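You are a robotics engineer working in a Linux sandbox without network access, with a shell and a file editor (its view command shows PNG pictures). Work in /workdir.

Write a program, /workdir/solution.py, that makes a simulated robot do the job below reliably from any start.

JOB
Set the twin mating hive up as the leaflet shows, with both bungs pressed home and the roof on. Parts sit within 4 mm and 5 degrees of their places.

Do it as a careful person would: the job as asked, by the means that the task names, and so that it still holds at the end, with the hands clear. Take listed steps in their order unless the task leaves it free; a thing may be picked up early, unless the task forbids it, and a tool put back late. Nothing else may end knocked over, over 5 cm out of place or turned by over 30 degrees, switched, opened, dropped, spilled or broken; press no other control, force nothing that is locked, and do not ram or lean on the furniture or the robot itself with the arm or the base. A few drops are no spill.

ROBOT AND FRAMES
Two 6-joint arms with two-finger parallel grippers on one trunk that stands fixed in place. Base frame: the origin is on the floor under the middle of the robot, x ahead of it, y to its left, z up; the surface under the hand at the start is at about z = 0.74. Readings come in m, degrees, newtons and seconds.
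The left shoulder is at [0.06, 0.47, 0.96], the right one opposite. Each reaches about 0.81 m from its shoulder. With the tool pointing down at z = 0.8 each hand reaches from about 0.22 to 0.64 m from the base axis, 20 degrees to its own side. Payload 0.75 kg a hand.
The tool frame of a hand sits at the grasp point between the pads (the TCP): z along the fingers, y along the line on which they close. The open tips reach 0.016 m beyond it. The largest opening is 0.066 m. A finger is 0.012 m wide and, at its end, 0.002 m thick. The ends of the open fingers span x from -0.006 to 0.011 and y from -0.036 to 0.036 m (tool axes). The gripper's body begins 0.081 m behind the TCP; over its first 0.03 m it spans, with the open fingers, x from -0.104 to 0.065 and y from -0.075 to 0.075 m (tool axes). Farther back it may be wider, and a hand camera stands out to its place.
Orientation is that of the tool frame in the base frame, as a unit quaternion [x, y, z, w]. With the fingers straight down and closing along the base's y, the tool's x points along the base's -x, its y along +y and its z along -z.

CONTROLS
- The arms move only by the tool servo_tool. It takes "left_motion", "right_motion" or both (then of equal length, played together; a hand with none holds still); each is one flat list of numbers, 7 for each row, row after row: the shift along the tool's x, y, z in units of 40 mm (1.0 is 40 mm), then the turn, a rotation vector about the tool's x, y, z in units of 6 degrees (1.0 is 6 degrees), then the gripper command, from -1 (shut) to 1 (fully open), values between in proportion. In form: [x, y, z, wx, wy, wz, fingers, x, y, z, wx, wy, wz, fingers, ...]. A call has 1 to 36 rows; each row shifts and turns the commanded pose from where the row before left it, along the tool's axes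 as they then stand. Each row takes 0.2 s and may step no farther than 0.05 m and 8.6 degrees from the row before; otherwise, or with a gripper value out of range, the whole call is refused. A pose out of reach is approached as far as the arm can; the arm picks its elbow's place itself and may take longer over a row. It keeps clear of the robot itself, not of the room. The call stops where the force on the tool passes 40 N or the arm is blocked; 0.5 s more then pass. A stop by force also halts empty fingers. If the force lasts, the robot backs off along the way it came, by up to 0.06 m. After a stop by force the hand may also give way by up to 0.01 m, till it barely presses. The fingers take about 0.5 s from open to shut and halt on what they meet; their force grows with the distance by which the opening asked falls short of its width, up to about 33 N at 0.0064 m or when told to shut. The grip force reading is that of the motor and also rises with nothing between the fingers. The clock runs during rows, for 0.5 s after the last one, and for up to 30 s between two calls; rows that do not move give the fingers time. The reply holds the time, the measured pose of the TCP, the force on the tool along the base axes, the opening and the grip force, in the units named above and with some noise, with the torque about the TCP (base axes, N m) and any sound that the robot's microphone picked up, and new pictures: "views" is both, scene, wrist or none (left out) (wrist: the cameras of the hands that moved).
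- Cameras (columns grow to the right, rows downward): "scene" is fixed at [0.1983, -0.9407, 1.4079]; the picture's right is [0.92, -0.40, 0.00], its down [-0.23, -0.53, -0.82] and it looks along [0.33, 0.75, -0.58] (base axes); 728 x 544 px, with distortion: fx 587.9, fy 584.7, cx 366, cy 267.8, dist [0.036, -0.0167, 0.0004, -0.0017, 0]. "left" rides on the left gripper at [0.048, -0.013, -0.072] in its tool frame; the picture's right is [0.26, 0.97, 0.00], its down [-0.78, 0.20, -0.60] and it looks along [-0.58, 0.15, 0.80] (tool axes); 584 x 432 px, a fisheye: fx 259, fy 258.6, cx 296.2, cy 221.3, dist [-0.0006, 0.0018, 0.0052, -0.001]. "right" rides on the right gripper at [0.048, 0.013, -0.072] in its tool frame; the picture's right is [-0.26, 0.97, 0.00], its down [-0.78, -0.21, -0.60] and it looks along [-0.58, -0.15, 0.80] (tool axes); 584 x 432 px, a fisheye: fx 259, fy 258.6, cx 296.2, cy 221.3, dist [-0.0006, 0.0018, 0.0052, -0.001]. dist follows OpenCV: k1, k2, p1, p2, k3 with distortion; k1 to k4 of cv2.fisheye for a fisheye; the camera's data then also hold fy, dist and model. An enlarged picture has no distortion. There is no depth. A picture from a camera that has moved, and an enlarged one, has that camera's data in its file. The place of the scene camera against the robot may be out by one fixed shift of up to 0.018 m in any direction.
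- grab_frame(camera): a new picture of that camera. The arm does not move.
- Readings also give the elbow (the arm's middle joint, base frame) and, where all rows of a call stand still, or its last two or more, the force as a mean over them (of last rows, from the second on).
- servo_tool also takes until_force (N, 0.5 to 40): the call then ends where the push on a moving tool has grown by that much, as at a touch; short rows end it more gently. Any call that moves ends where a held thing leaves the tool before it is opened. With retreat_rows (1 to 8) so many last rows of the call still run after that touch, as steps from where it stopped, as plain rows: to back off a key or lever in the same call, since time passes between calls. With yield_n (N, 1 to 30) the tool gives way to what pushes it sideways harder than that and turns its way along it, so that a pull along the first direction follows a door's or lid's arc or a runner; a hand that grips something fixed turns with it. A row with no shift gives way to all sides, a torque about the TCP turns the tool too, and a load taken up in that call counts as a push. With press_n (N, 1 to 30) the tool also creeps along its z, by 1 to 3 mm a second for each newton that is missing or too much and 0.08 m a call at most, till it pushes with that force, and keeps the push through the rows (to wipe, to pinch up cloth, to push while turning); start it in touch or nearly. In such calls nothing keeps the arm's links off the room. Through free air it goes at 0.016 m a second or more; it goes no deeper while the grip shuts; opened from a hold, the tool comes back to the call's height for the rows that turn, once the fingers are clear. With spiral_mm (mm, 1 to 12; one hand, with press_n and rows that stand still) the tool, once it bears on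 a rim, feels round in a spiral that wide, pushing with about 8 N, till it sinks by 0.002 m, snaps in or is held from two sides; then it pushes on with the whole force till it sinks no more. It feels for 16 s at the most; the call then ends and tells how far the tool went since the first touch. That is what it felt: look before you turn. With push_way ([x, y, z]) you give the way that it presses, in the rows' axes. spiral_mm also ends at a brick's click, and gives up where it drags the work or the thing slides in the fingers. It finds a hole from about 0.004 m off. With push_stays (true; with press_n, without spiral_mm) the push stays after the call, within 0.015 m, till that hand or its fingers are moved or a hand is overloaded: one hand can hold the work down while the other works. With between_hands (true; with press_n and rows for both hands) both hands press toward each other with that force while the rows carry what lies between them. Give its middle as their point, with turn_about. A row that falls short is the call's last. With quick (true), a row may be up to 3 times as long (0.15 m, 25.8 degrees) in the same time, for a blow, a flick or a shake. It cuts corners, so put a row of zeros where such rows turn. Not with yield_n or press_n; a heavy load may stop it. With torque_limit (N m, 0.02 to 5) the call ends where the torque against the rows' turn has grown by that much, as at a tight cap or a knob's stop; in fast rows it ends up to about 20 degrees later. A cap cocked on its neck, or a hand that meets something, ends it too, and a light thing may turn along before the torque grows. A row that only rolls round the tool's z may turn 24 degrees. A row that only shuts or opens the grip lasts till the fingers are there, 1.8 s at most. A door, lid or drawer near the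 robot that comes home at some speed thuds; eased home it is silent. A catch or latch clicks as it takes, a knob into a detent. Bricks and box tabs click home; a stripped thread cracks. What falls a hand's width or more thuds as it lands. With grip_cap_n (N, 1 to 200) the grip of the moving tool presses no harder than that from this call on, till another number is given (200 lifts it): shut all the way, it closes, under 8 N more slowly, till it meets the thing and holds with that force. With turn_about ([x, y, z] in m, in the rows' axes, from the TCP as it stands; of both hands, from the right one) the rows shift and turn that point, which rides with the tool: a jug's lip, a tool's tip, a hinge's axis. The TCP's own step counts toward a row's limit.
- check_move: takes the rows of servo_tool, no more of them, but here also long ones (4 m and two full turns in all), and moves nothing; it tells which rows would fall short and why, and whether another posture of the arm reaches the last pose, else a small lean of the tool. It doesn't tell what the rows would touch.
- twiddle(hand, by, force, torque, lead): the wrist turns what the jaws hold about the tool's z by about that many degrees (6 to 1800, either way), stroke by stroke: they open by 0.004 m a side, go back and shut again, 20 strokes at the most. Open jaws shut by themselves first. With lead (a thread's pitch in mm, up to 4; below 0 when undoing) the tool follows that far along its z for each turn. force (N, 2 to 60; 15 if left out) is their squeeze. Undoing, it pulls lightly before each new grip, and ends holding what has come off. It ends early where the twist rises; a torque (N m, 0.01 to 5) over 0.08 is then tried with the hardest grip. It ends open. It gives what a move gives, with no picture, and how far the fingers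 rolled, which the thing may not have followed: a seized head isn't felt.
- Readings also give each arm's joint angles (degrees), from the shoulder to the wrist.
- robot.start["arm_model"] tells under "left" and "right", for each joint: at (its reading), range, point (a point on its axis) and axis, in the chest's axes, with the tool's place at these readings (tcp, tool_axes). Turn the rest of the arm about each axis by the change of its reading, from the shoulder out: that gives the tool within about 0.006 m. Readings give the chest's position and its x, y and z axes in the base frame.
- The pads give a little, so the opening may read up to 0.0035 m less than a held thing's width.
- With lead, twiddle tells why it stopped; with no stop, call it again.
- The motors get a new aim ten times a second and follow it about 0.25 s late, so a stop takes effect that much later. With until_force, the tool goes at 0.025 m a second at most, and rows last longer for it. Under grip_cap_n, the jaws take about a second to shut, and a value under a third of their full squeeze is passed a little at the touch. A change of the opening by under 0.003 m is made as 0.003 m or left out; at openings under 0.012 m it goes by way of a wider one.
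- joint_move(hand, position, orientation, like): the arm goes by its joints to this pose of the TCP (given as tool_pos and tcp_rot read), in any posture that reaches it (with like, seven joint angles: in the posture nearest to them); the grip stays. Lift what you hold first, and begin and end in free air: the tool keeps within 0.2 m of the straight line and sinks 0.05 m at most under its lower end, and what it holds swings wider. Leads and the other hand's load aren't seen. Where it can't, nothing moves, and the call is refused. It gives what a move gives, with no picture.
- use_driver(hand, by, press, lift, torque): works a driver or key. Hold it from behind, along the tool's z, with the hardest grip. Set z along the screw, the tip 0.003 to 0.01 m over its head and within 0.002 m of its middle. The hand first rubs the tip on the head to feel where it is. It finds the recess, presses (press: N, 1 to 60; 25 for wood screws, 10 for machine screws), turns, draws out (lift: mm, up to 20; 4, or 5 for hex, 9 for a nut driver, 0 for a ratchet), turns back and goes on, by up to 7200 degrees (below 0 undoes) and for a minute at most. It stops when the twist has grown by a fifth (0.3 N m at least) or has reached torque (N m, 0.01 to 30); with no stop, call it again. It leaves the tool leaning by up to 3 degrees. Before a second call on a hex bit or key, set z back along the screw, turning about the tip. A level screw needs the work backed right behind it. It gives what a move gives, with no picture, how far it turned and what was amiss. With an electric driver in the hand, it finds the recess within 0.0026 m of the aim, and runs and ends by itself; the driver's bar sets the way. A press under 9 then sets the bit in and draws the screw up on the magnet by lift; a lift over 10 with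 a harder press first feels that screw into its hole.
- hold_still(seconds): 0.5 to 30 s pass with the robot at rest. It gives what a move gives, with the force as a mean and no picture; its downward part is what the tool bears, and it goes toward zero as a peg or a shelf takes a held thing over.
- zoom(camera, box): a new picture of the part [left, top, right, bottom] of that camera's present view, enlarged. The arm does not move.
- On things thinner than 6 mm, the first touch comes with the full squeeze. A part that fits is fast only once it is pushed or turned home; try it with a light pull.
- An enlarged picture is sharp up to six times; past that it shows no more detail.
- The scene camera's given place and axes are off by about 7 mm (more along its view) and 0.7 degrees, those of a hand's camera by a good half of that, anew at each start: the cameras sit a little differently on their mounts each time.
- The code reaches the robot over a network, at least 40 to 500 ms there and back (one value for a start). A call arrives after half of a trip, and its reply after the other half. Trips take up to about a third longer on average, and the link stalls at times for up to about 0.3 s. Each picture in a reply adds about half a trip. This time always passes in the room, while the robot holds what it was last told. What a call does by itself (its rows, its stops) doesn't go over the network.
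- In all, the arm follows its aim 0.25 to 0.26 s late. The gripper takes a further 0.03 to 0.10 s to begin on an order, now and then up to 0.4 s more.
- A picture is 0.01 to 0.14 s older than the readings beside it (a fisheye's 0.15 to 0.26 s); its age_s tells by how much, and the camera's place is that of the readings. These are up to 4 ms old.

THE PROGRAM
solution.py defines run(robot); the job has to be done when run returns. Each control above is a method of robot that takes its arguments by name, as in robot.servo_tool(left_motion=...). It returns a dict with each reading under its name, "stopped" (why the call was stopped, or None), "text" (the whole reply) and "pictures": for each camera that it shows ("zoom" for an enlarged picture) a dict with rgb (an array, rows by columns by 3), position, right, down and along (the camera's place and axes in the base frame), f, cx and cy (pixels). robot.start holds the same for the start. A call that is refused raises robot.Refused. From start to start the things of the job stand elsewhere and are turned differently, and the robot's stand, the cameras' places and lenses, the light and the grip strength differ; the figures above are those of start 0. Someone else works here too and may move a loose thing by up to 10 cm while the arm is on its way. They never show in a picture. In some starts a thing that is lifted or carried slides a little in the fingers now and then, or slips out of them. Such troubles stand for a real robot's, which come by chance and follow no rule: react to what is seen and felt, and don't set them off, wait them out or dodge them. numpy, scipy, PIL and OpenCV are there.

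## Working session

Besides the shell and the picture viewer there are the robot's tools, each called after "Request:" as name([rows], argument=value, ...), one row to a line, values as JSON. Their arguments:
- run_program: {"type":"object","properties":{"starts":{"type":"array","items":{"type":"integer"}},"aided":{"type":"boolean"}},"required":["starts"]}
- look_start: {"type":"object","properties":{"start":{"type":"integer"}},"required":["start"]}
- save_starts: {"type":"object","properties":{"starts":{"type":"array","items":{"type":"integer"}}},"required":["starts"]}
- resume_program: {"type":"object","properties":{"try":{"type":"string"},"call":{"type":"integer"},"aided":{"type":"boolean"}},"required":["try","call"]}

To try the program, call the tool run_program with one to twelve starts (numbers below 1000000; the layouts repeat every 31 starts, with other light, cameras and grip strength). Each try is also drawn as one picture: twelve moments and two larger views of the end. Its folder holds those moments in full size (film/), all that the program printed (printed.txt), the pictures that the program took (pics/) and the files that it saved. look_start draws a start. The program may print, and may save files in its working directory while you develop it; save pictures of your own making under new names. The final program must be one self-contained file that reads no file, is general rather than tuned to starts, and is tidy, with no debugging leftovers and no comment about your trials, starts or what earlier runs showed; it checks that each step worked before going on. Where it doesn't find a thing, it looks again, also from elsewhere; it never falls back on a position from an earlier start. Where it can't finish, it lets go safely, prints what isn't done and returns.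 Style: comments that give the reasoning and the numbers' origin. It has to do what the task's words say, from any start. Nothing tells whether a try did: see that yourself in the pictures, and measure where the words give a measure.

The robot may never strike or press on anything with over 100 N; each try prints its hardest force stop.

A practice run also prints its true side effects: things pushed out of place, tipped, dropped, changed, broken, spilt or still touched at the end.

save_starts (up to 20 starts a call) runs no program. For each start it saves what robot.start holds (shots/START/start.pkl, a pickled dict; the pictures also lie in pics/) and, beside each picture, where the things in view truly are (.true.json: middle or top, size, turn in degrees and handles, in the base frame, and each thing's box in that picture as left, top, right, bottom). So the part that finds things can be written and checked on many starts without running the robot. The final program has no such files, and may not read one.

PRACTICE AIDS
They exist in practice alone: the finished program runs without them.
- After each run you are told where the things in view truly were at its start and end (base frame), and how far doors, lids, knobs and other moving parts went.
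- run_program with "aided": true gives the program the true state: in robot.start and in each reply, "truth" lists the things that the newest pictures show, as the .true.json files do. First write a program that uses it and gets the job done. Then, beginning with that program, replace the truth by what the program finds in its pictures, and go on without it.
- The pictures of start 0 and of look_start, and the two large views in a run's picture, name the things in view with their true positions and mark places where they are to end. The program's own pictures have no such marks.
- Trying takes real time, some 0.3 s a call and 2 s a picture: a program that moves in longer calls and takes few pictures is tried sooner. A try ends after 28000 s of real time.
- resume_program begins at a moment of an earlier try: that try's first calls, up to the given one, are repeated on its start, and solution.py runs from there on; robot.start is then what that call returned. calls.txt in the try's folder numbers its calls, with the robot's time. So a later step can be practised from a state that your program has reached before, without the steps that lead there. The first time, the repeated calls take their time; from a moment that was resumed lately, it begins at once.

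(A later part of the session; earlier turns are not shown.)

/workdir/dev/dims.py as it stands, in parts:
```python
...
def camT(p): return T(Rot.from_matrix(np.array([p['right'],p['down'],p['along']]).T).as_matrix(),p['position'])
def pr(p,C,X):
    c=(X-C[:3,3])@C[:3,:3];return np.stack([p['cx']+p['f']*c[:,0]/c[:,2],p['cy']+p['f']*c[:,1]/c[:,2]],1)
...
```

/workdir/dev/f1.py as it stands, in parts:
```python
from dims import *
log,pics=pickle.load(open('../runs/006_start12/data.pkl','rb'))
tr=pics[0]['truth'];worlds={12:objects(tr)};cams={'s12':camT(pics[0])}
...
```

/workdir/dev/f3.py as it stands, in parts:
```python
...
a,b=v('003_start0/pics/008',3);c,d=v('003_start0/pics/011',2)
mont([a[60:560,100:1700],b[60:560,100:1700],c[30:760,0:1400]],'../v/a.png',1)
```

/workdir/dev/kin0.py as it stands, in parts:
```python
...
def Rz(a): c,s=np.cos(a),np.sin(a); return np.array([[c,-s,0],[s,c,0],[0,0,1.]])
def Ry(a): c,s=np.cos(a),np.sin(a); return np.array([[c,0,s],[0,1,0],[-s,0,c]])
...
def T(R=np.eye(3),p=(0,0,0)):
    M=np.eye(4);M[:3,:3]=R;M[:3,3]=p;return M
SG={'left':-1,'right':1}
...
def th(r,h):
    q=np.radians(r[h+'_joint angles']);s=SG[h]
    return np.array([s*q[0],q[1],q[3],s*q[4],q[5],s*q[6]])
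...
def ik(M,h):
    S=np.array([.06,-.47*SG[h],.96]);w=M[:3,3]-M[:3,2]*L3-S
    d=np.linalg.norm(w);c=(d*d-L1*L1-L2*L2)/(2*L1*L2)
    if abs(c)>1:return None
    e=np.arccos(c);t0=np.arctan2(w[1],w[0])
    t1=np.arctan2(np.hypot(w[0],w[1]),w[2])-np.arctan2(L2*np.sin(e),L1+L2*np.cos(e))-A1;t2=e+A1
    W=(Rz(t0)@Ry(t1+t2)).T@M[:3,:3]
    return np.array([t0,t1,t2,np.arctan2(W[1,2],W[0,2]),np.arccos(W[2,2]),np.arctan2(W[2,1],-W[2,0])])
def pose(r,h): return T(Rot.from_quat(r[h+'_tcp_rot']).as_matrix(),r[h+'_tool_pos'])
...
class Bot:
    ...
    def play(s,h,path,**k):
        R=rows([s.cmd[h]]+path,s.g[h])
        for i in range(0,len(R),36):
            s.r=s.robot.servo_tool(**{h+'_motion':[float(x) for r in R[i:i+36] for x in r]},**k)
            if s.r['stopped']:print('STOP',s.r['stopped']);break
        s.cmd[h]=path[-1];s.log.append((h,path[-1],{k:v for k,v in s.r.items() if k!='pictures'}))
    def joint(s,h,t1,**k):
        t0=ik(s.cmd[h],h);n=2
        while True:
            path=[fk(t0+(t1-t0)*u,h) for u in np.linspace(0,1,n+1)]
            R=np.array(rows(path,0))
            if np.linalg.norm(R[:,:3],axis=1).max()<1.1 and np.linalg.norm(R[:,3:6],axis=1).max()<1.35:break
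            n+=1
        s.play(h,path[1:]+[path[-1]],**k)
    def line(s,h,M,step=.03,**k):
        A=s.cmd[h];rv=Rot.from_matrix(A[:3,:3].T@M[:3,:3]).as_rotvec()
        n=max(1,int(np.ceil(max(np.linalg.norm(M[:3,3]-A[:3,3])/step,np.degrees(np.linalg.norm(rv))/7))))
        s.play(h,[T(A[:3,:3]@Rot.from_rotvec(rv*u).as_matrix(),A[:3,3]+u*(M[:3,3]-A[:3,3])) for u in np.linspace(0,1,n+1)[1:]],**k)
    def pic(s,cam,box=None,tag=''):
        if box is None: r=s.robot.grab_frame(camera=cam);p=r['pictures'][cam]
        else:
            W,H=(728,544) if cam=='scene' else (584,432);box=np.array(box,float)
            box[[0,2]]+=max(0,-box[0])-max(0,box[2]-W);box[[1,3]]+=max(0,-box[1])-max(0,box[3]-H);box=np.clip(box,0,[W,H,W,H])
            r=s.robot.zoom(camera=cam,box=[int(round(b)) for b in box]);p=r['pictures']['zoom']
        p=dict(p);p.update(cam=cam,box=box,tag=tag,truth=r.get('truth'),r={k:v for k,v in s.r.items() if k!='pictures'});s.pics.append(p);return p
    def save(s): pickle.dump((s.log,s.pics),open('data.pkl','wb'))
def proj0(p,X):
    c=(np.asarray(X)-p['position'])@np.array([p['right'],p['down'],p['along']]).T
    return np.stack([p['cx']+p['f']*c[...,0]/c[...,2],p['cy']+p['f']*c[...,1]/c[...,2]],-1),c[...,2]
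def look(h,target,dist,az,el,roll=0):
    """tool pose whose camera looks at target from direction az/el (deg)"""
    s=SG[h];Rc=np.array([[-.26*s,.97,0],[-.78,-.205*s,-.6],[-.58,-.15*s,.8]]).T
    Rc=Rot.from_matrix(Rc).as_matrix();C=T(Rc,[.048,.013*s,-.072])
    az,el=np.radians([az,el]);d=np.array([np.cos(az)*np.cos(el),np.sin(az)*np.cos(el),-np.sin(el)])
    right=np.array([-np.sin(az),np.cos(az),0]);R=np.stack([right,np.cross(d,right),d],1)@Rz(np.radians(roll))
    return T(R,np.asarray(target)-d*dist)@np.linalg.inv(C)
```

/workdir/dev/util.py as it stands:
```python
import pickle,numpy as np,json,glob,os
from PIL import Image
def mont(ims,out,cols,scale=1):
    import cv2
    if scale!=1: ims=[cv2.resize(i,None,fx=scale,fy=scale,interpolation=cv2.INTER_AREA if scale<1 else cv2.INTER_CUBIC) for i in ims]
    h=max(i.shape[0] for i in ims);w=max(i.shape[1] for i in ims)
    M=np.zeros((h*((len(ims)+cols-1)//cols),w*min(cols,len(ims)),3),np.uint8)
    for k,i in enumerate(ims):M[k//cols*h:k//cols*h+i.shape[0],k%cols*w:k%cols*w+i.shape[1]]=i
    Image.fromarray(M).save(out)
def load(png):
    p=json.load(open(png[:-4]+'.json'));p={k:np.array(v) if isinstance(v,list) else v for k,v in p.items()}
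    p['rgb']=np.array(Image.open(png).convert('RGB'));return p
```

View /workdir/v/a.png

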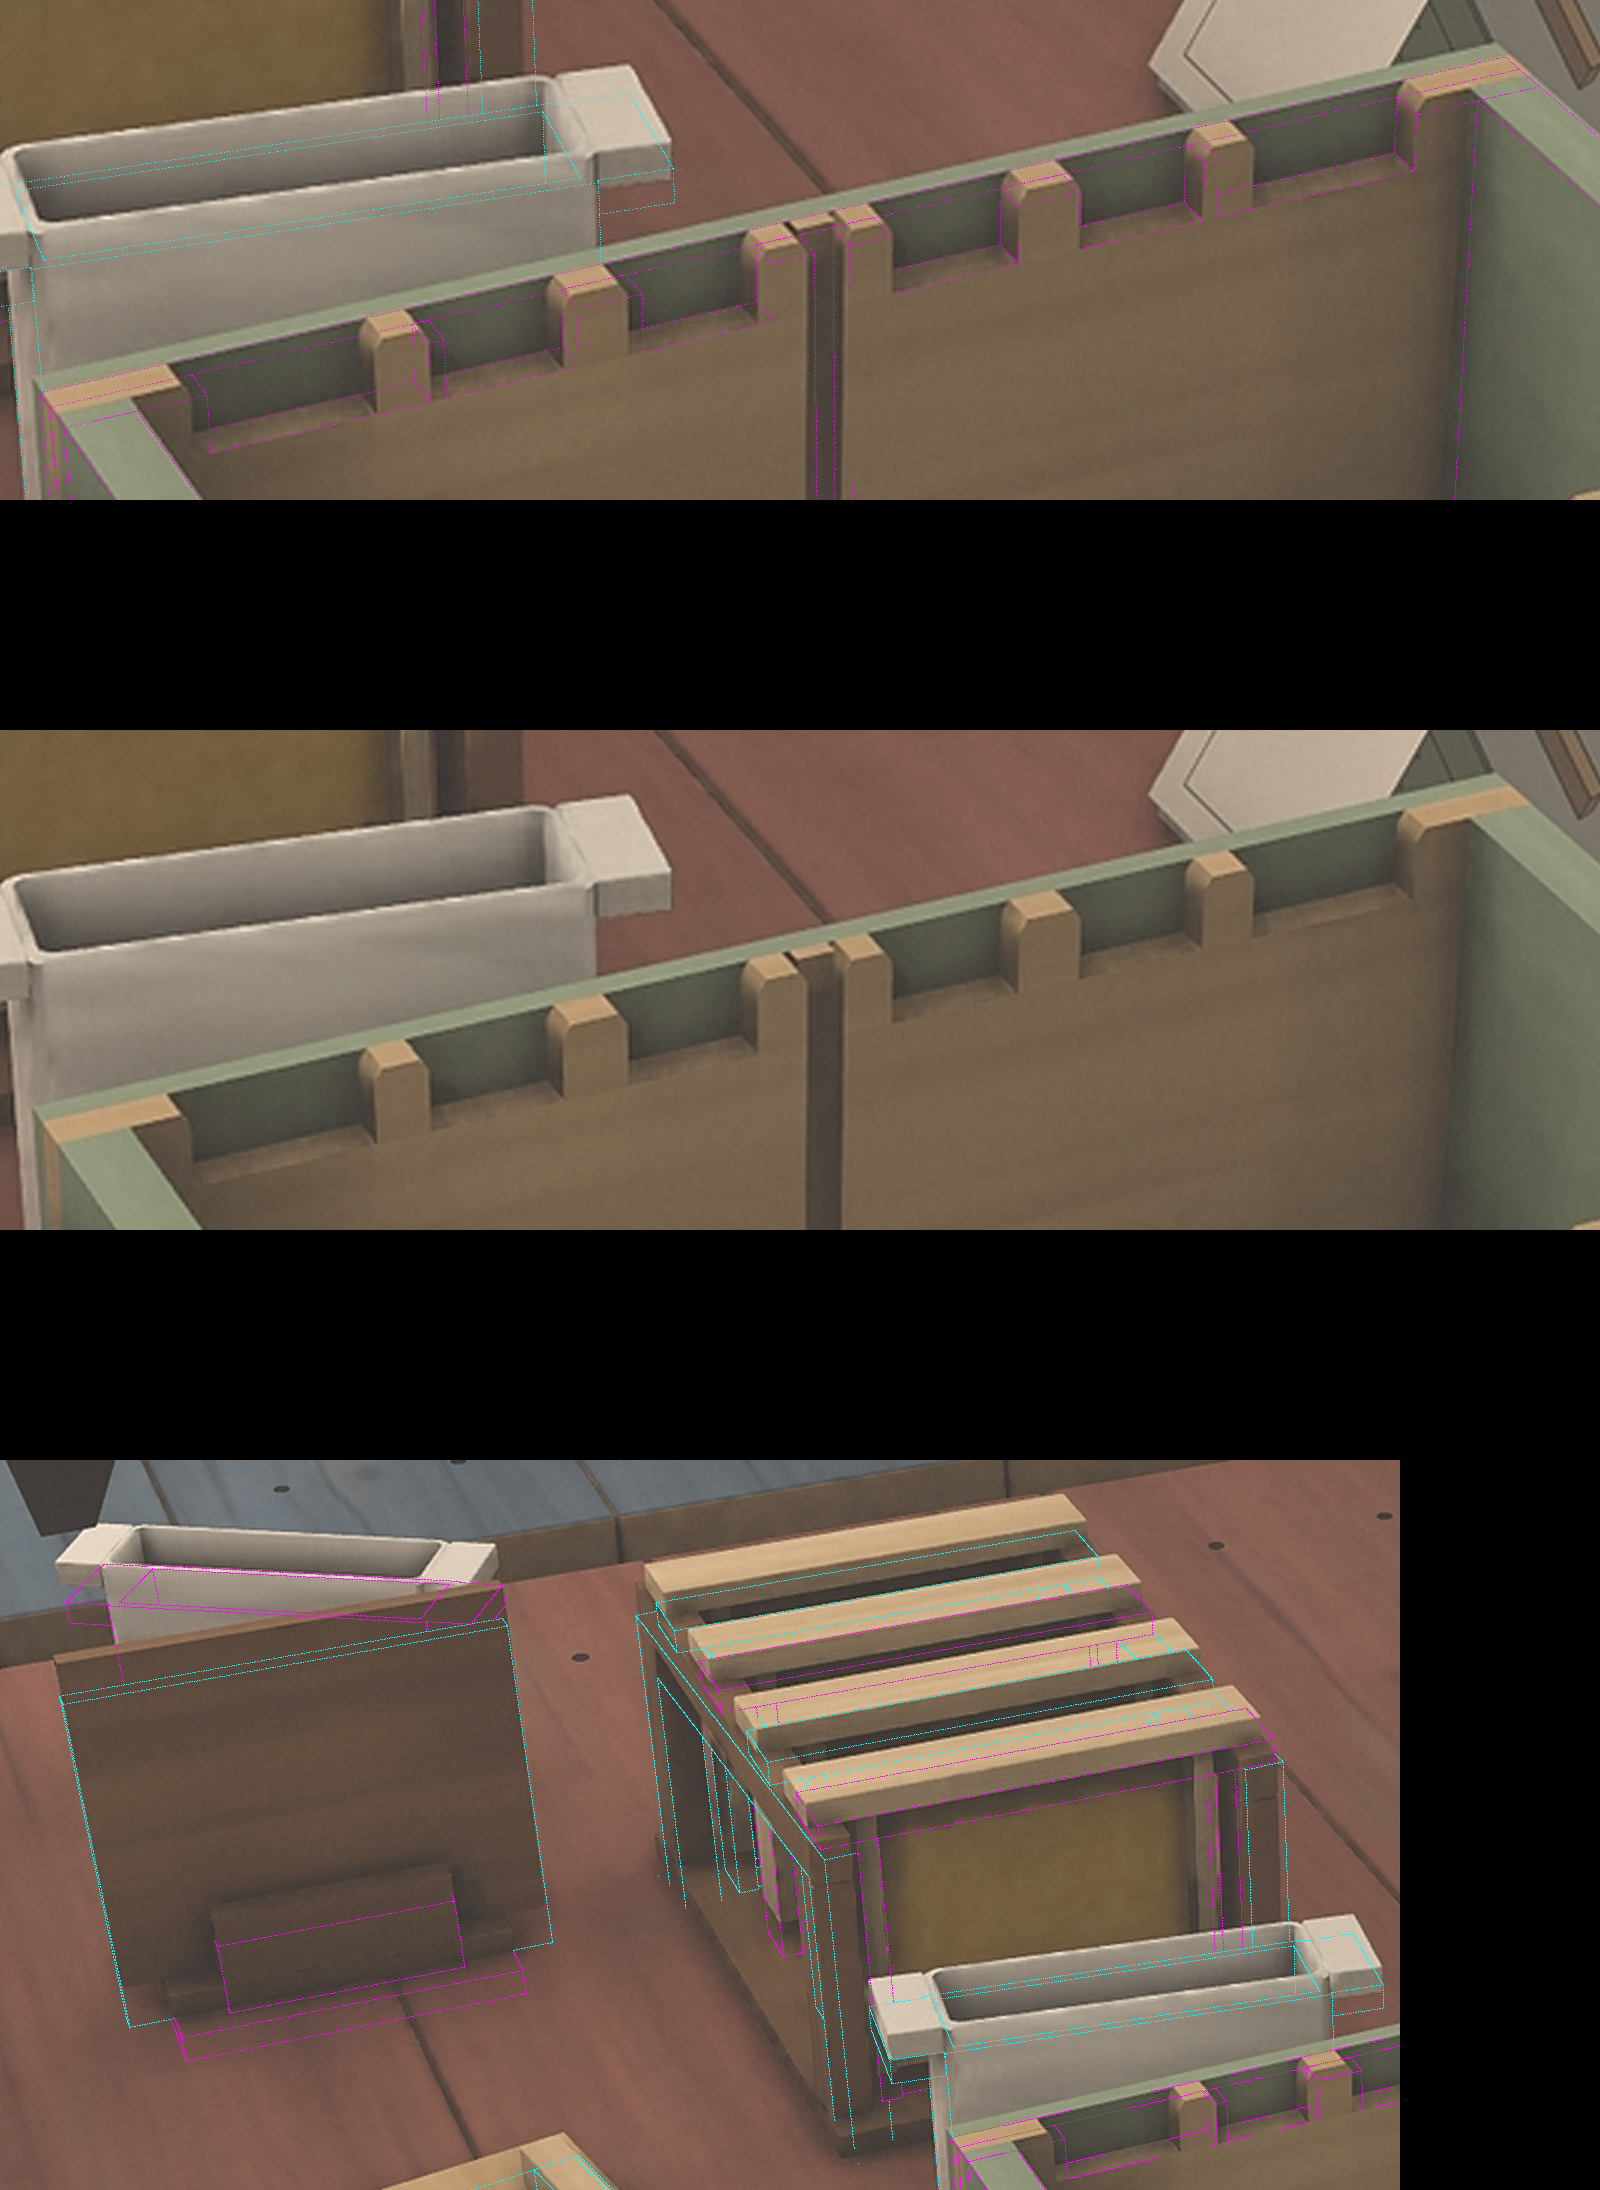

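```bash
cd /workdir/dev; python3 - <<'E'
from dims import *
log,pics=pickle.load(open('../runs/006_start12/data.pkl','rb'))
ims=[]
for i in (38,39,21,22):
    p=pics[i];im=np.clip((p['rgb'].astype(float)-35)*3.2,0,255).astype(np.uint8)
    im=cv2.resize(im,None,fx=1.5,fy=1.5,interpolation=cv2.INTER_CUBIC)[250:]
    h=p['cam'];M=pose(p['r'],h);C=np.linalg.inv(M)@camT(p);print(i,p['f'],p['cx'],p['cy'],p['r'][h+'_grip_width'],np.round(C,4).tolist())
    for x in range(0,584,50):
        cv2.line(im,(int(x*1.5),0),(int(x*1.5),8),(0,255,0));cv2.putText(im,str(x),(int(x*1.5),20),0,.4,(0,255,0))
    for y in range(200,584,50):
        cv2.putText(im,str(y),(10,int(y*1.5)-250),0,.4,(0,255,0));cv2.line(im,(0,int(y*1.5)-250),(8,int(y*1.5)-250),(0,255,0))
    w=p['r'][h+'_grip_width']/2
    X=np.array([[x,s*w,z] for s in(-1,1) for x in(-.006,.006) for z in(.016,0,-.02)])
    for u in pr(p,C,X):cv2.circle(im,(int(u[0]*1.5),int(u[1]*1.5)-250),2,(255,0,0),-1)
    ims.append(im)
mont(ims,'../v/a.png',2)
E
```

```text
38 264.6 302.0 303.1 0.066 [[-0.2554, -0.7749, -0.5782, 0.0486], [0.9668, -0.2047, -0.1527, 0.0126], [-0.0, -0.5981, 0.8014, -0.0724], [0.0, 0.0, 0.0, 1.0]]
39 264.6 302.0 303.1 0.033 [[-0.256, -0.775, -0.5778, 0.0486], [0.9667, -0.2053, -0.1529, 0.0132], [-0.0002, -0.5977, 0.8017, -0.0722], [0.0, 0.0, 0.0, 1.0]]
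21 264.6 302.0 303.1 0.066 [[0.2561, -0.7754, -0.5773, 0.0486], [0.9667, 0.205, 0.1535, -0.0121], [-0.0007, -0.5973, 0.802, -0.0726], [0.0, 0.0, 0.0, 1.0]]
22 264.6 302.0 303.1 0.033 [[0.2563, -0.7751, -0.5776, 0.0489], [0.9666, 0.2042, 0.1549, -0.0123], [-0.0021, -0.598, 0.8015, -0.0724], [0.0, 0.0, 0.0, 1.0]]
```

View /workdir/v/a.png

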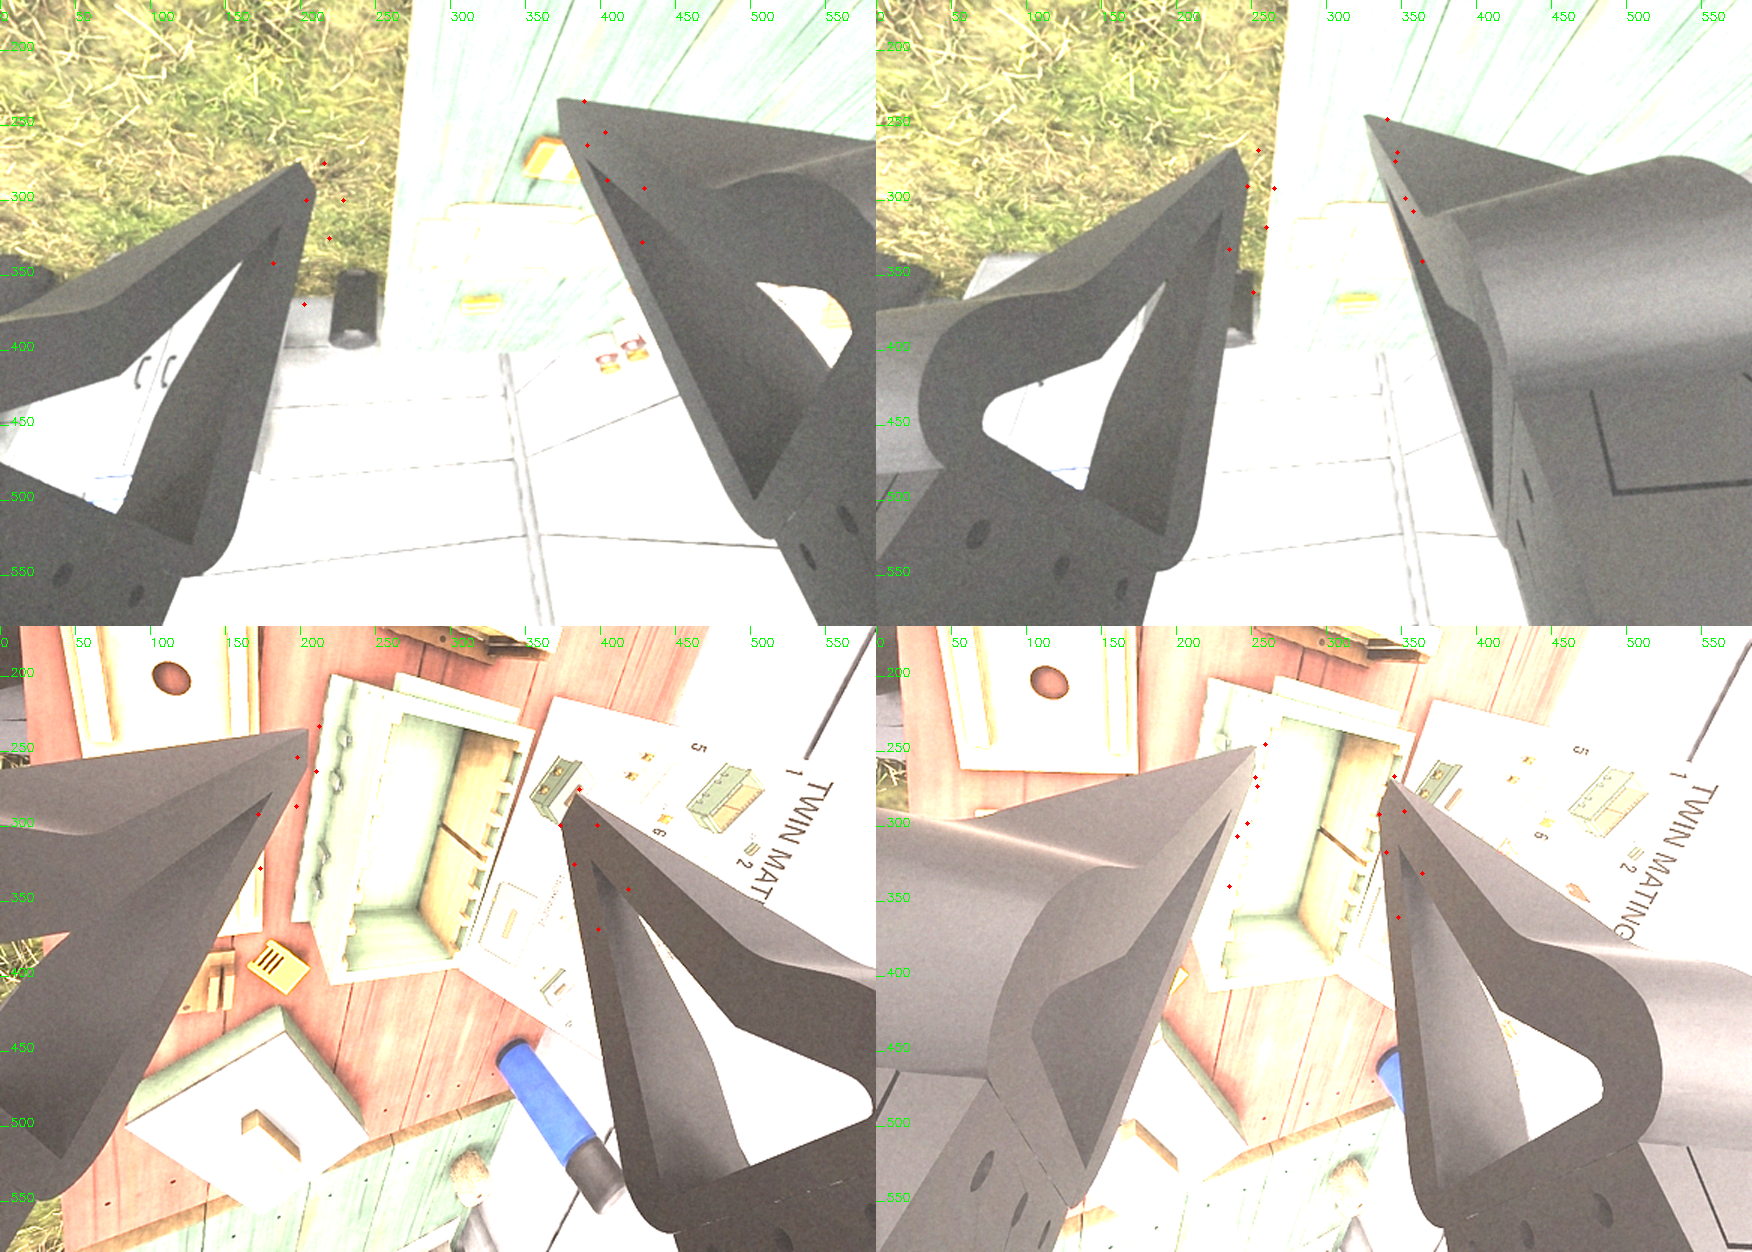

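```bash
cd /workdir/dev; python3 - <<'E'
from dims import *
np.set_printoptions(precision=1,suppress=True,linewidth=200)
log,pics=pickle.load(open('../runs/006_start12/data.pkl','rb'))
for h,M,r in log[:32]:
    P=pose(r,h);print(h,r['t'],np.degrees(ik(M,h)),np.degrees(th(r,h)-ik(M,h)),(P-M)[:3,3]*1000,r[h+'_wrist_force'],r['stopped'])
print(log[10][2]['text'][:300])
E
```

```text
left 4.6 [ 70. -20. 110.  -0.  70.   0.] [ 0.5  1.5 -0.  -1.1  0.7  0.8] [ 0.9  0.1 -9.3] [1.3, 4.0, 1.6] None
right 10.5 [-70. -20. 110.  -0.  70.   0.] [-0.9  1.3  0.6  1.3  0.1 -1. ] [ -0.9  -0.3 -11.5] [1.1, -2.3, 0.1] None
left 18.4 [-53.2  36.2  34.8  -0.7 110.6  -8.6] [-0.3 -0.2  0.2 -0.  -0.1 -0.1] [-2.3 -1.3  0.7] [-5.8, 7.1, -4.5] None
left 19.8 [-48.5  28.2  59.2   0.3  89.4  11.3] [ 0.   1.2 -0.1 -0.1  0.3 -0.4] [  0.2  -0.5 -10.4] [6.9, -6.3, 0.8] None
left 21.2 [-43.   27.   68.4  -2.4  76.8  32.2] [ 0.1  1.3 -0.3  0.   0.2  0. ] [  1.1   0.4 -10.2] [5.8, -7.0, 0.6] None
left 22.9 [-54.5  17.7  90.1   7.4  55.2  -8. ] [ 0.   1.3 -0.6 -0.5  0.6  0.7] [-0.2 -1.  -7.8] [4.0, -6.4, 0.2] None
left 25.3 [-34.5  29.7  67.1  -9.8  74.   62.2] [ 0.1 -0.  -0.1 -0.2  0.3  0.1] [-0.   0.7  0.3] [-6.4, 3.6, -1.5] None
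left 27.5 [-57.1  51.   16.5  15.2 117.6  14.6] [ 0.   1.  -1.7 -0.3  0.6  0.7] [-0.2 -2.1 -1.7] [0.3, -1.4, 0.5] None
left 28.5 [-47.3  32.9  50.  -13.7  91.8 -23.9] [ -9.8  19.1 -35.2  28.6  26.4  39.2] [ 1.4  0.2 -1.6] [0.2, -1.3, 0.0] None
left 30.3 [-53.2  36.2  34.8  -0.7 110.6  -8.6] [-10.6   3.5   0.9  30.3   1.   40.6] [  2.4  -1.2 -11.3] [5.5, -11.3, 3.8] None
left 31.4 [ 70. -20. 110.   0.  70.  -0.] [-131.6   68.5  -96.1   32.2   50.2   38.3] [ 213.1 -706.     2.9] [-0.7, 2.6, -0.1] None
left 32.8 [ 70. -20. 110.   0.  70.  -0.] [-131.6   68.6  -96.3   32.3   50.3   38.3] [ 213.1 -706.     2.9] [-0.9, 2.0, -0.3] None
left 34.6 [ 70. -20. 110.   0.  70.  -0.] [-131.6   68.8  -95.7   32.2   50.1   38.1] [ 213.5 -706.8   -2.1] [1.1, -2.3, 0.6] None
left 36.4 [ 70. -20. 110.   0.  70.  -0.] [-131.6   68.9  -94.7   32.2   49.5   37.7] [ 214.3 -707.4   -6.8] [2.1, -3.6, 0.1] None
right 41.4 [45.3 14.9 69.5  0.4 97.4  0.5] [ 0.  -0.8  0.8  0.2 -0.3 -0.1] [-2.8 -1.5  1.3] [-3.5, -3.7, -2.0] None
right 42.8 [ 39.5  13.   82.5   0.3  81.2 -20.3] [-0.2  0.7 -0.1  0.3  0.4  0.2] [ 0.1 -0.3 -5. ] [5.1, 3.8, 1.0] None
right 44.6 [49.4 25.4 61.1  1.1 94.8 24.7] [-1.5 -1.   2.1 -0.2 -0.9 -4. ] [  6.6 -12.1  -2.3] [-4.2, -7.0, -4.7] None
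right 47.0 [ 33.2  14.5  87.7   3.9  70.5 -42.7] [-1.2  1.6 -1.   1.   0.1 -3.8] [ 7.4 -2.2 -7.4] [5.5, 4.0, 0.7] None
right 48.8 [ 45.2   4.2 109.1  -4.3  48.7  -2.3] [-2.3  0.6  0.2  2.9 -0.7 -6.6] [ 6.9 -5.8 -4.5] [4.1, 4.6, -0.2] None
right 51.1 [ 24.   19.6  83.3  11.7  69.9 -74.2] [-1.   1.4 -1.9  1.2  1.  -3.4] [ 7.3 -1.4 -0.8] [-6.0, -2.8, -0.9] None
right 53.9 [38.4 16.5 76.  14.4 84.5 13. ] [-1.2  1.2  0.2  0.4  0.5 -3.8] [  5.4  -6.5 -10. ] [2.6, 2.3, -1.4] None
right 56.3 [ 50.5  21.9  67.9 -14.1  94.4 -15.3] [-1.  -1.4  2.   0.3 -2.  -2.9] [ 3.7 -5.8  0.4] [-2.5, -2.3, -1.3] None
right 58.1 [45.3 14.9 69.5  0.4 97.4  0.5] [-1.1  0.4  0.6 -0.  -0.8 -3.9] [ 6.8 -4.9 -6.8] [3.3, 4.5, 1.5] None
right 60.1 [ 53.2 -19.1 121.4  -2.3  75.4  28.9] [-4.  -0.9  1.2  0.6 -1.  -6.9] [ 10.3 -12.5  -2.8] [2.0, 2.3, 1.1] None
right 61.7 [ 53.2  -3.9 138.9  -3.4  42.6  30.8] [-3.5 -0.8  0.4  0.8 -1.  -7. ] [12.  -7.1  2.2] [0.6, 0.2, 1.2] None
right 63.4 [ 53.2 -19.1 121.4  -2.3  75.4  28.9] [-3.8 -0.6  1.9  0.4 -1.7 -6.6] [  9.4 -12.7  -7.3] [-0.3, 0.1, -2.8] None
right 65.8 [ 34.7 -20.2 122.3   1.9  75.2 -50.5] [-3.9  0.3  0.4  1.1 -1.  -6.8] [  9.4 -10.2  -3.4] [-2.3, -1.4, -1.1] None
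right 67.5 [ 34.7  -4.8 140.    2.7  42.1 -52.1] [-3.7  0.5 -0.8  1.7 -0.5 -7.5] [13.6 -7.3  1.4] [1.0, 0.4, 1.2] None
right 69.3 [ 34.7 -20.2 122.3   1.9  75.2 -50.5] [-4.1  0.9  0.7  1.3 -1.4 -7.2] [  9.8 -10.3  -7.3] [-0.9, 0.2, -1.6] None
right 71.7 [ 37.2   0.  101.6  -1.6  75.5  12.8] [-2.  -0.2  0.5  1.  -1.1 -5.2] [ 7.  -7.3 -1.3] [-2.7, -2.3, -2.6] None
right 73.5 [ 37.2  16.2 118.6  -2.3  42.3  14.1] [-1.7  0.1 -1.   1.  -0.1 -4.8] [11.3 -2.5  3.4] [0.2, 0.0, 1.5] None
right 75.5 [ 37.2   0.  101.6  -1.6  75.5  12.8] [-1.8  1.   0.6  0.5 -1.3 -4.3] [ 7.6 -6.8 -9.4] [0.4, 0.0, -2.3] None
t: 31.4
left_tool_pos: [0.3831, 0.0663, 1.0775]
left_tcp_rot: [0.648, 0.721, 0.242, 0.029]
left_wrist_force: [-0.7, 2.6, -0.1]
left_wrist_torque: [-0.13, -0.04, -0.09]
left_grip_width: 0.066
left_gripper_force: 0.0
left_joint angles: [61.6, 48.5, 0.0, 13.9, -32.2, 120.2, -38.3]
left_elbow: [0.1861, 
```

```bash
cd /workdir/dev; python3 - <<'E'
from dims import *
np.set_printoptions(precision=1,suppress=True,linewidth=200)
log,pics=pickle.load(open('../runs/006_start12/data.pkl','rb'))
for i in (7,8,10,16):
    print(i,[l for l in log[i][2]['text'].split('\n') if not l.startswith(('left_','right_','chest'))])
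print(log[10][2].keys())
E
sed -n 28,50p ../runs/006_start12/calls.txt | cut -c1-200
```

```text
7 ['t: 27.5', "left joints allow a turn about the tool's z of: [0.0, 0.0]"]
8 ['t: 28.5', 'left hand out of reach, approached as far as the arm can: row 1 (row 1: the arm is stretched; short by 0.005 m and 5.0 degrees)', "left joints allow a turn about the tool's z of: [160.0, -190.0]"]
10 ['t: 31.4', 'left hand out of reach, approached as far as the arm can: row 1 (row 1: the arm is stretched; short by 0.02 m and 2.0 degrees)', "left joints allow a turn about the tool's z of: [130.0, -210.0]"]
16 ['t: 44.6', 'right hand out of reach, approached as far as the arm can: row 5 (row 5: the arm would meet the other arm; short by 0.007 m and 3.0 degrees)', "right joints allow a turn about the tool's z of: [150.0, -190.0]"]
dict_keys(['stopped', 'text', 't', 'left_tool_pos', 'left_tcp_rot', 'left_wrist_force', 'left_wrist_torque', 'left_grip_width', 'left_gripper_force', 'left_joint angles', 'left_elbow', 'left hand out of reach, approached as far as the arm can', 'right_tool_pos', 'right_tcp_rot', 'right_wrist_force', 'right_wrist_torque', 'right_grip_width', 'right_gripper_force', 'right_joint angles', 'right_elbow', "left joints allow a turn about the tool's z of", 'chest position', 'chest axes', 'truth'])
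28 28.5 s servo_tool
29 28.6 s zoom
30 30.3 s servo_tool
31 30.4 s zoom
32 31.4 s servo_tool
33 32.8 s servo_tool
34 32.9 s zoom
35 34.6 s servo_tool
36 34.7 s zoom
37 36.4 s servo_tool
38 36.5 s zoom
39 41.4 s servo_tool
40 41.5 s zoom
41 42.8 s servo_tool
42 42.9 s zoom
43 44.6 s servo_tool
44 44.7 s zoom
45 47.0 s servo_tool
46 47.1 s zoom
47 48.8 s servo_tool
48 48.9 s zoom
49 51.1 s servo_tool
50 51.3 s zoom
```

```bash
mkdir -p /workdir/src && cd /workdir
cat > src/10_geometry.py <<'E'


# ---------------------------------------------------------------------------------------------
# Rigid motions.  A pose is a 4 x 4 matrix; a small motion is (shift, rotation vector).
# ---------------------------------------------------------------------------------------------

MM = 0.001
DEG = np.pi / 180
UP = np.array([0.0, 0.0, 1.0])


def unit(v):
    v = np.asarray(v, float)
    return v / np.maximum(np.linalg.norm(v, axis=-1, keepdims=True), 1e-12)


def pose(R=None, p=None):
    """A pose, or a stack of poses, from rotations and places."""
    R = np.eye(3) if R is None else np.asarray(R, float)
    p = np.zeros(3) if p is None else np.asarray(p, float)
    M = np.zeros(np.broadcast_shapes(R.shape[:-2], p.shape[:-1]) + (4, 4))
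    M[..., :3, :3], M[..., :3, 3], M[..., 3, 3] = R, p, 1
    return M


def turn(axis, angle):
    """Rotation(s) about the x (0), y (1) or z (2) axis."""
    c, s = np.cos(angle), np.sin(angle)
    R = np.zeros(np.shape(angle) + (3, 3))
    i, j = (axis + 1) % 3, (axis + 2) % 3
    R[..., axis, axis], R[..., i, i], R[..., j, j], R[..., i, j], R[..., j, i] = 1, c, c, -s, s
    return R


def shift(x=0.0, y=0.0, z=0.0):
    return pose(p=(x, y, z))


def standing(x, y, z, yaw):
    """The pose of an upright thing."""
    return pose(turn(2, yaw), np.stack(np.broadcast_arrays(x, y, z), -1))


def yaw_of(M):
    return np.arctan2(M[..., 1, 0], M[..., 0, 0])


def wrap(angle):
    return (angle + np.pi) % (2 * np.pi) - np.pi


def inverse(M):
    R = np.swapaxes(M[..., :3, :3], -1, -2)
    return pose(R, -(R @ M[..., :3, 3:])[..., 0])


def apply(M, points):
    return points @ np.swapaxes(M[..., :3, :3], -1, -2) + M[..., None, :3, 3].reshape(
        M.shape[:-2] + (1,) * (np.ndim(points) > 1) + (3,))


def motion(d):
    """The pose that a shift and a rotation vector describe."""
    d = np.asarray(d, float)
    return pose(Rotation.from_rotvec(d[..., 3:]).as_matrix(), d[..., :3])


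def difference(A, B):
    """The motion, in A's own axes, that takes A to B."""
    D = inverse(A) @ B
    return np.concatenate([D[..., :3, 3], Rotation.from_matrix(D[..., :3, :3]).as_rotvec()], -1)


def gap(A, B):
    """Distance and angle between two poses."""
    d = difference(A, B)
    return np.linalg.norm(d[..., :3], axis=-1), np.linalg.norm(d[..., 3:], axis=-1)


def blend(A, B, fractions):
    """Poses on the straight way from A to B."""
    return A @ motion(np.outer(fractions, difference(A, B)))


def skew(v):
    return np.cross(np.eye(3), v)


def adjoint(M):
    """Turns a small motion in M's own axes into the same motion in the base frame."""
    R = M[:3, :3]
    return np.block([[R, skew(M[:3, 3]) @ R], [np.zeros((3, 3)), R]])
E
cat > src/20_shapes.py <<'E'


# ---------------------------------------------------------------------------------------------
# The things' shapes, as unions of convex pieces.  All sizes are in mm; they were measured by
# fitting the pieces' edges to enlarged pictures taken from several sides.
# ---------------------------------------------------------------------------------------------

TABLE_Z = 0.74
BENCH, GREEN, WOOD, BROWN, CORK, WAX, WHITE, YELLOW, SLATE, METAL, DARK, HOLE, OTHER = range(13)


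def block(x0, x1, y0, y1, z0, z1, paint, bevel=(0, 0)):
    """A box; bevel takes so much off its upper edges at x0 and at x1."""
    side = [(x0, z0), (x1, z0), (x0, z1 - bevel[0]), (x0 + bevel[0], z1),
            (x1, z1 - bevel[1]), (x1 - bevel[1], z1)]
    return prism(side, y0, y1, paint)


def prism(outline, y0, y1, paint):
    """A convex outline in x and z, drawn out along y."""
    return [(np.array([(x, y, z) for x, z in outline for y in (y0, y1)], float), paint)]


def drum(rings, paint, sides=24):
    """A round piece from its (radius, height) rings."""
    angles = np.arange(sides) * 2 * np.pi / sides
    return [(np.array([(r * np.cos(a), r * np.sin(a), z) for r, z in rings for a in angles]), paint)]


def mirrored(pieces, axes):
    """The pieces together with their mirror images along the named axes."""
    for axis in axes:
        flip = np.where(np.arange(3) == "xyz".index(axis), -1, 1)
        pieces = pieces + [(corners * flip, paint) for corners, paint in pieces]
    return pieces


def shifted(pieces, x):
    return [(corners + [x, 0, 0], paint) for corners, paint in pieces]


class Shape:
    """Convex pieces, prepared for ray casting, for edge matching and for distance queries."""

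    def __init__(self, pieces, solid=None):
        planes, owner, paints, points, tangents, ranks = [], [], [], [], [], []
        for index, (corners, paint) in enumerate(pieces):
            hull = ConvexHull(corners)
            faces = hull.equations[np.unique(hull.equations.round(4) + 0.0, axis=0, return_index=True)[1]]
            corners = corners[hull.vertices]
            on = abs(corners @ faces[:, :3].T + faces[:, 3]) < 1e-3
            # Two corners that share two faces span an edge; it gets a point every millimetre.
            for i, j in zip(*np.nonzero(np.triu(on.astype(int) @ on.T >= 2, 1))):
                a, b = sorted((tuple(corners[i]), tuple(corners[j])))
                count = max(1, round(np.linalg.norm(np.subtract(b, a))))
                points.append(a + np.outer((np.arange(count) + 0.5) / count, np.subtract(b, a)))
                tangents += [unit(np.subtract(b, a))] * count
            planes.append(faces)
            owner += [index] * len(faces)
            paints += [paint] * len(faces)
        planes, points, tangents = np.vstack(planes), np.vstack(points), np.array(tangents)
        self.normals, self.offsets = planes[:, :3], -planes[:, 3] * MM
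        self.owner, self.paints = np.array(owner), np.array(paints)
        self.starts = np.flatnonzero(np.diff(self.owner, prepend=-1))
        # Edge points that lie buried between pieces can never be seen.
        across = unit(np.cross(tangents, [0.48, 0.6, 0.64]))
        ring = [np.cos(a) * across + np.sin(a) * np.cross(tangents, across) for a in np.arange(8) * np.pi / 4]
        exposed = ~np.all([self.contains((points + 0.2 * d) * MM) for d in ring], axis=0)
        keep = np.sort(np.unique(points[exposed].round(1), axis=0, return_index=True)[1])
        self.points, self.tangents = points[exposed][keep] * MM, tangents[exposed][keep]
        # Golden-ratio ranks: the points below any rank lie evenly along every edge.
        self.ranks = np.arange(len(keep)) * 0.6180339887 % 1
        every = np.vstack([corners for corners, _ in pieces]) * MM
        self.low, self.high = every.min(0), every.max(0)
        self.centre, self.radius = (self.low + self.high) / 2, np.linalg.norm(self.high - self.low) / 2
        self.corners = np.array(list(itertools.product(*zip(self.low, self.high))))
        solid = [corners * MM for corners, _ in solid or pieces]
        self.box_middles = np.array([(c.max(0) + c.min(0)) / 2 for c in solid], np.float32)
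        self.box_halves = np.array([(c.max(0) - c.min(0)) / 2 for c in solid], np.float32)

    def contains(self, points):
        outside = points @ self.normals.T - self.offsets
        return (np.maximum.reduceat(outside, self.starts, axis=1) < 0).any(1)

    def cast(self, origin, rays):
        """Inverse distance (0 for a miss) and face of the first hit of rays from one origin.

        The inverse distance to a plane is linear in the ray, so one product gives them all: a
        ray is inside a piece behind its last front plane and before its first back plane.
        """
        room = self.offsets - self.normals @ origin
        room[abs(room) < 1e-9] = 1e-9
        front = room < 0
        seen = np.add.reduceat(front, self.starts)[self.owner] > 0
        slopes = (self.normals / room[:, None]).astype(np.float32)
        rays = rays.astype(np.float32).T
        faces, backs = np.flatnonzero(front), np.flatnonzero(~front & seen)
        if not len(faces):
            return np.zeros(rays.shape[1]), np.zeros(rays.shape[1], int)
        first = np.flatnonzero(np.diff(self.owner[faces], prepend=-1))
        back_first = np.flatnonzero(np.diff(self.owner[backs], prepend=-1))
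        entries, exits = slopes[faces] @ rays, slopes[backs] @ rays
        best, face = np.zeros(rays.shape[1], np.float32), np.zeros(rays.shape[1], int)
        for a, b, c, d in zip(first, [*first[1:], len(faces)], back_first, [*back_first[1:], len(backs)]):
            enter = entries[a:b].min(0)
            hit = np.flatnonzero((enter > best) & (enter > exits[c:d].max(0)))
            best[hit], face[hit] = enter[hit], faces[a + entries[a:b, hit].argmin(0)]
        return best, face

    def distance(self, points):
        """Distance of points from the thing's solid boxes; negative inside."""
        best = np.full(len(points), np.inf, np.float32)
        points = np.ascontiguousarray(points.T, np.float32)
        for middle, half in zip(self.box_middles, self.box_halves):
            beyond = abs(points - middle[:, None]) - half[:, None]
            outside = np.sqrt((np.maximum(beyond, 0) ** 2).sum(0))
            np.minimum(best, outside + np.minimum(beyond.max(0), 0), out=best)
        return best


# The hive's frame: x along its length, the front with the entrances towards -y, z = 0 below.
FRAME_SLOTS, FEEDER_SLOTS = (-57.5, -22.5, 22.5, 57.5), (-94.5, 94.5)
ENTRANCES, COVER_PLACES = (-60, 60), (-61.5, 61.5)
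FLOOR, LEDGE, RIM = 10, 104, 115


def make_shapes():
    runner = block(21, 26, -76, -72, FLOOR, 42, METAL) + block(16, 26, -78.5, -76, FLOOR, 42, METAL)
    liner = (block(3.5, 134, 60, 67, FLOOR, LEDGE, WOOD) + block(110.2, 134, 60, 67, LEDGE, RIM, WOOD, (2, 0))
             + sum((block(a, b, 60, 67, LEDGE, RIM, WOOD, (2, 2))
                    for a, b in ((3.5, 10.8), (34.2, 45.8), (69.2, 78.8))), []))
    floor = block(-134, 134, -92, 72, 0, FLOOR, GREEN)
    ends = mirrored(block(122, 134, -60, 60, FLOOR, RIM, GREEN) + block(134, 149, -60, 60, 86, 100, GREEN), "x")
    hive = Shape(
        floor + ends + mirrored(liner, "xy") + mirrored(shifted(mirrored(runner, "x"), ENTRANCES[1]), "x")
        + mirrored(block(-134, 134, 67, 72, FLOOR, RIM, GREEN) + block(-3.5, 3.5, 64, 67, FLOOR, RIM, WOOD), "y"),
        floor + ends + mirrored(block(-134, 134, 60, 72, FLOOR, RIM, GREEN), "y")
        + mirrored(shifted(mirrored(block(16, 26, -78.5, -72, FLOOR, 42, METAL), "x"), ENTRANCES[1]), "x"))

    top_bar = block(-66, 66, -11, 11, 83, 90, WOOD)
    frame = Shape(top_bar + block(-49, 49, -7, 7, 0, 6, WOOD) + block(-49, 49, -1, 1, 6, 83, WAX)
                  + mirrored(block(49, 55, -8.5, 8.5, 0, 83, WOOD), "x"))

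    lugs = mirrored(block(52, 66, -15, 15, 73, 80, WHITE), "x")
    feeder = Shape(lugs + block(-52, 52, -16, 16, 0, 2.5, WHITE) + mirrored(block(-52, 52, 13.5, 16, 2.5, 80, WHITE), "y")
                   + mirrored(block(49.5, 52, -13.5, 13.5, 2.5, 80, WHITE), "x"),
                   lugs + block(-52, 52, -16, 16, 0, 80, WHITE))

    # The slide's back lies in y = 0; its tab stands out towards -y.
    tab = block(-6, 6, -23.5, -3, 37, 54.5, YELLOW)
    slide = Shape(tab + block(-20, 20, -3, 0, 26, 55, YELLOW)
                  + mirrored(prism([(13, 0), (18, 0), (20, 2), (20, 26), (13, 26)], -3, 0, YELLOW), "x")
                  + sum((block(-13, 13, -3, 0, z, z + 3.1, YELLOW) for z in (4.3, 11.55, 18.8)), []),
                  tab + block(-20, 20, -3, 0, 0, 55, YELLOW))

    board = block(-61.2, 61.2, -70.5, 70.5, 4.4, 10, WOOD) + mirrored(block(40, 52, -50, 50, 10, 23.5, WOOD), "x")
    return {
        "hive": hive, "frame": frame, "feeder": feeder, "slide": slide,
        "divider": Shape(block(-63.5, 63.5, -3, 3, 0, 104, BROWN)),
        "cover": Shape(board + drum([(15.5, 9.9), (15.5, 10.05)], HOLE), board),
        "bung": Shape(drum([(15.5, 0), (17.5, 18), (16.7, 19)], CORK)),
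        "roof": Shape(block(-145, 145, -83, 83, 0, 45, GREEN) + block(-145, 145, -83, 83, 45, 47, SLATE)
                      + block(-60, 60, -10, 10, 47, 69, WOOD)),
        "rack": Shape(block(-69, 69, -98, 98, 0, 8, BROWN) + mirrored(block(56, 68, 78, 90, 8, 85, BROWN), "xy")
                      + mirrored(block(56, 68, -90, 90, 85, 97, BROWN), "x")),
        "divider stand": Shape(block(-50, 50, -20, 20, 0, 8, BROWN) + mirrored(block(-35, 35, 3.5, 11, 8, 30, BROWN), "y")),
        "slide stand": Shape(block(-41, 41, -30, 30, 0, 8, BROWN) + mirrored(
            block(19.5, 27.5, -22, 22, 8, 30, BROWN) + block(32.5, 40.5, -22, 22, 8, 30, BROWN), "x")),
    }
E
cat > src/00_head.py <<'E'
"""Sets up the twin mating hive as its leaflet shows."""

import itertools

import cv2
import numpy as np
from scipy.spatial import ConvexHull
from scipy.spatial.transform import Rotation
E
cat > build.py <<'E'
import glob,sys
src=''.join(open(f).read() for f in sorted(glob.glob('/workdir/src/*.py')))
open('/workdir/dev/sol.py','w').write(src)
if len(sys.argv)>1 and sys.argv[1]=='final': open('/workdir/solution.py','w').write(src)
E
cat > solution.py <<'E'
import sys;sys.path.insert(0,'/workdir/dev')
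from kin0 import *
def run(robot):
    b=Bot(robot)
    park={h:np.radians([-70*SG[h],-20,110,0,70,0]) for h in SG}
    for h in SG: b.joint(h,park[h])
    p=b.pic('scene');tr=p['truth'];h='right';o='left'
    # the gripper seen from outside, at several rolls
    for k,(roll,g) in enumerate([(0,1),(90,1),(-90,1),(45,0),(170,-1),(90,-1)]):
        M=T(Rz(np.radians(40))@Ry(np.pi)@Rz(np.radians(roll)),[.42,-.3,.95]);b.g[h]=g
        b.joint(h,ik(M,h));b.play(h,[M]*3)
        uv,z=proj0(p,M[:3,3]+[0,0,.07]);rad=.12*p['f']/z
        b.pic('scene',[uv[0]-rad*4/3,uv[1]-rad,uv[0]+rad*4/3,uv[1]+rad],'hand')
        b.pic(h,[196,141,396,301],'finger');b.pic(h,[0,0,584,432],'finger')
    b.g[h]=1
    for t in tr:
        if t['name']=='cork bung' and t['centre'][0]<.6:
            M=look(h,t['centre'],.16,20,30);up=M.copy();up[2,3]=.95;print(M[:3,3])
            b.joint(h,ik(up,h));b.line(h,M);b.pic(h,[246,171,346,271],'bung');b.line(h,up)
    b.joint(h,park[h])
    b.save()
E
python3 build.py; cd dev; python3 -c "
import time;t=time.time()
from sol import *
S=make_shapes();print(time.time()-t,{k:(len(s.points),len(s.normals)) for k,s in S.items()})"
```

```text
0.7059462070465088 {'hive': (11658, 250), 'frame': (2658, 30), 'feeder': (2724, 42), 'slide': (1128, 44), 'divider': (948, 6), 'cover': (2276, 44), 'bung': (768, 50), 'roof': (3572, 18), 'rack': (4472, 42), 'divider stand': (1392, 18), 'slide stand': (1784, 30)}
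```

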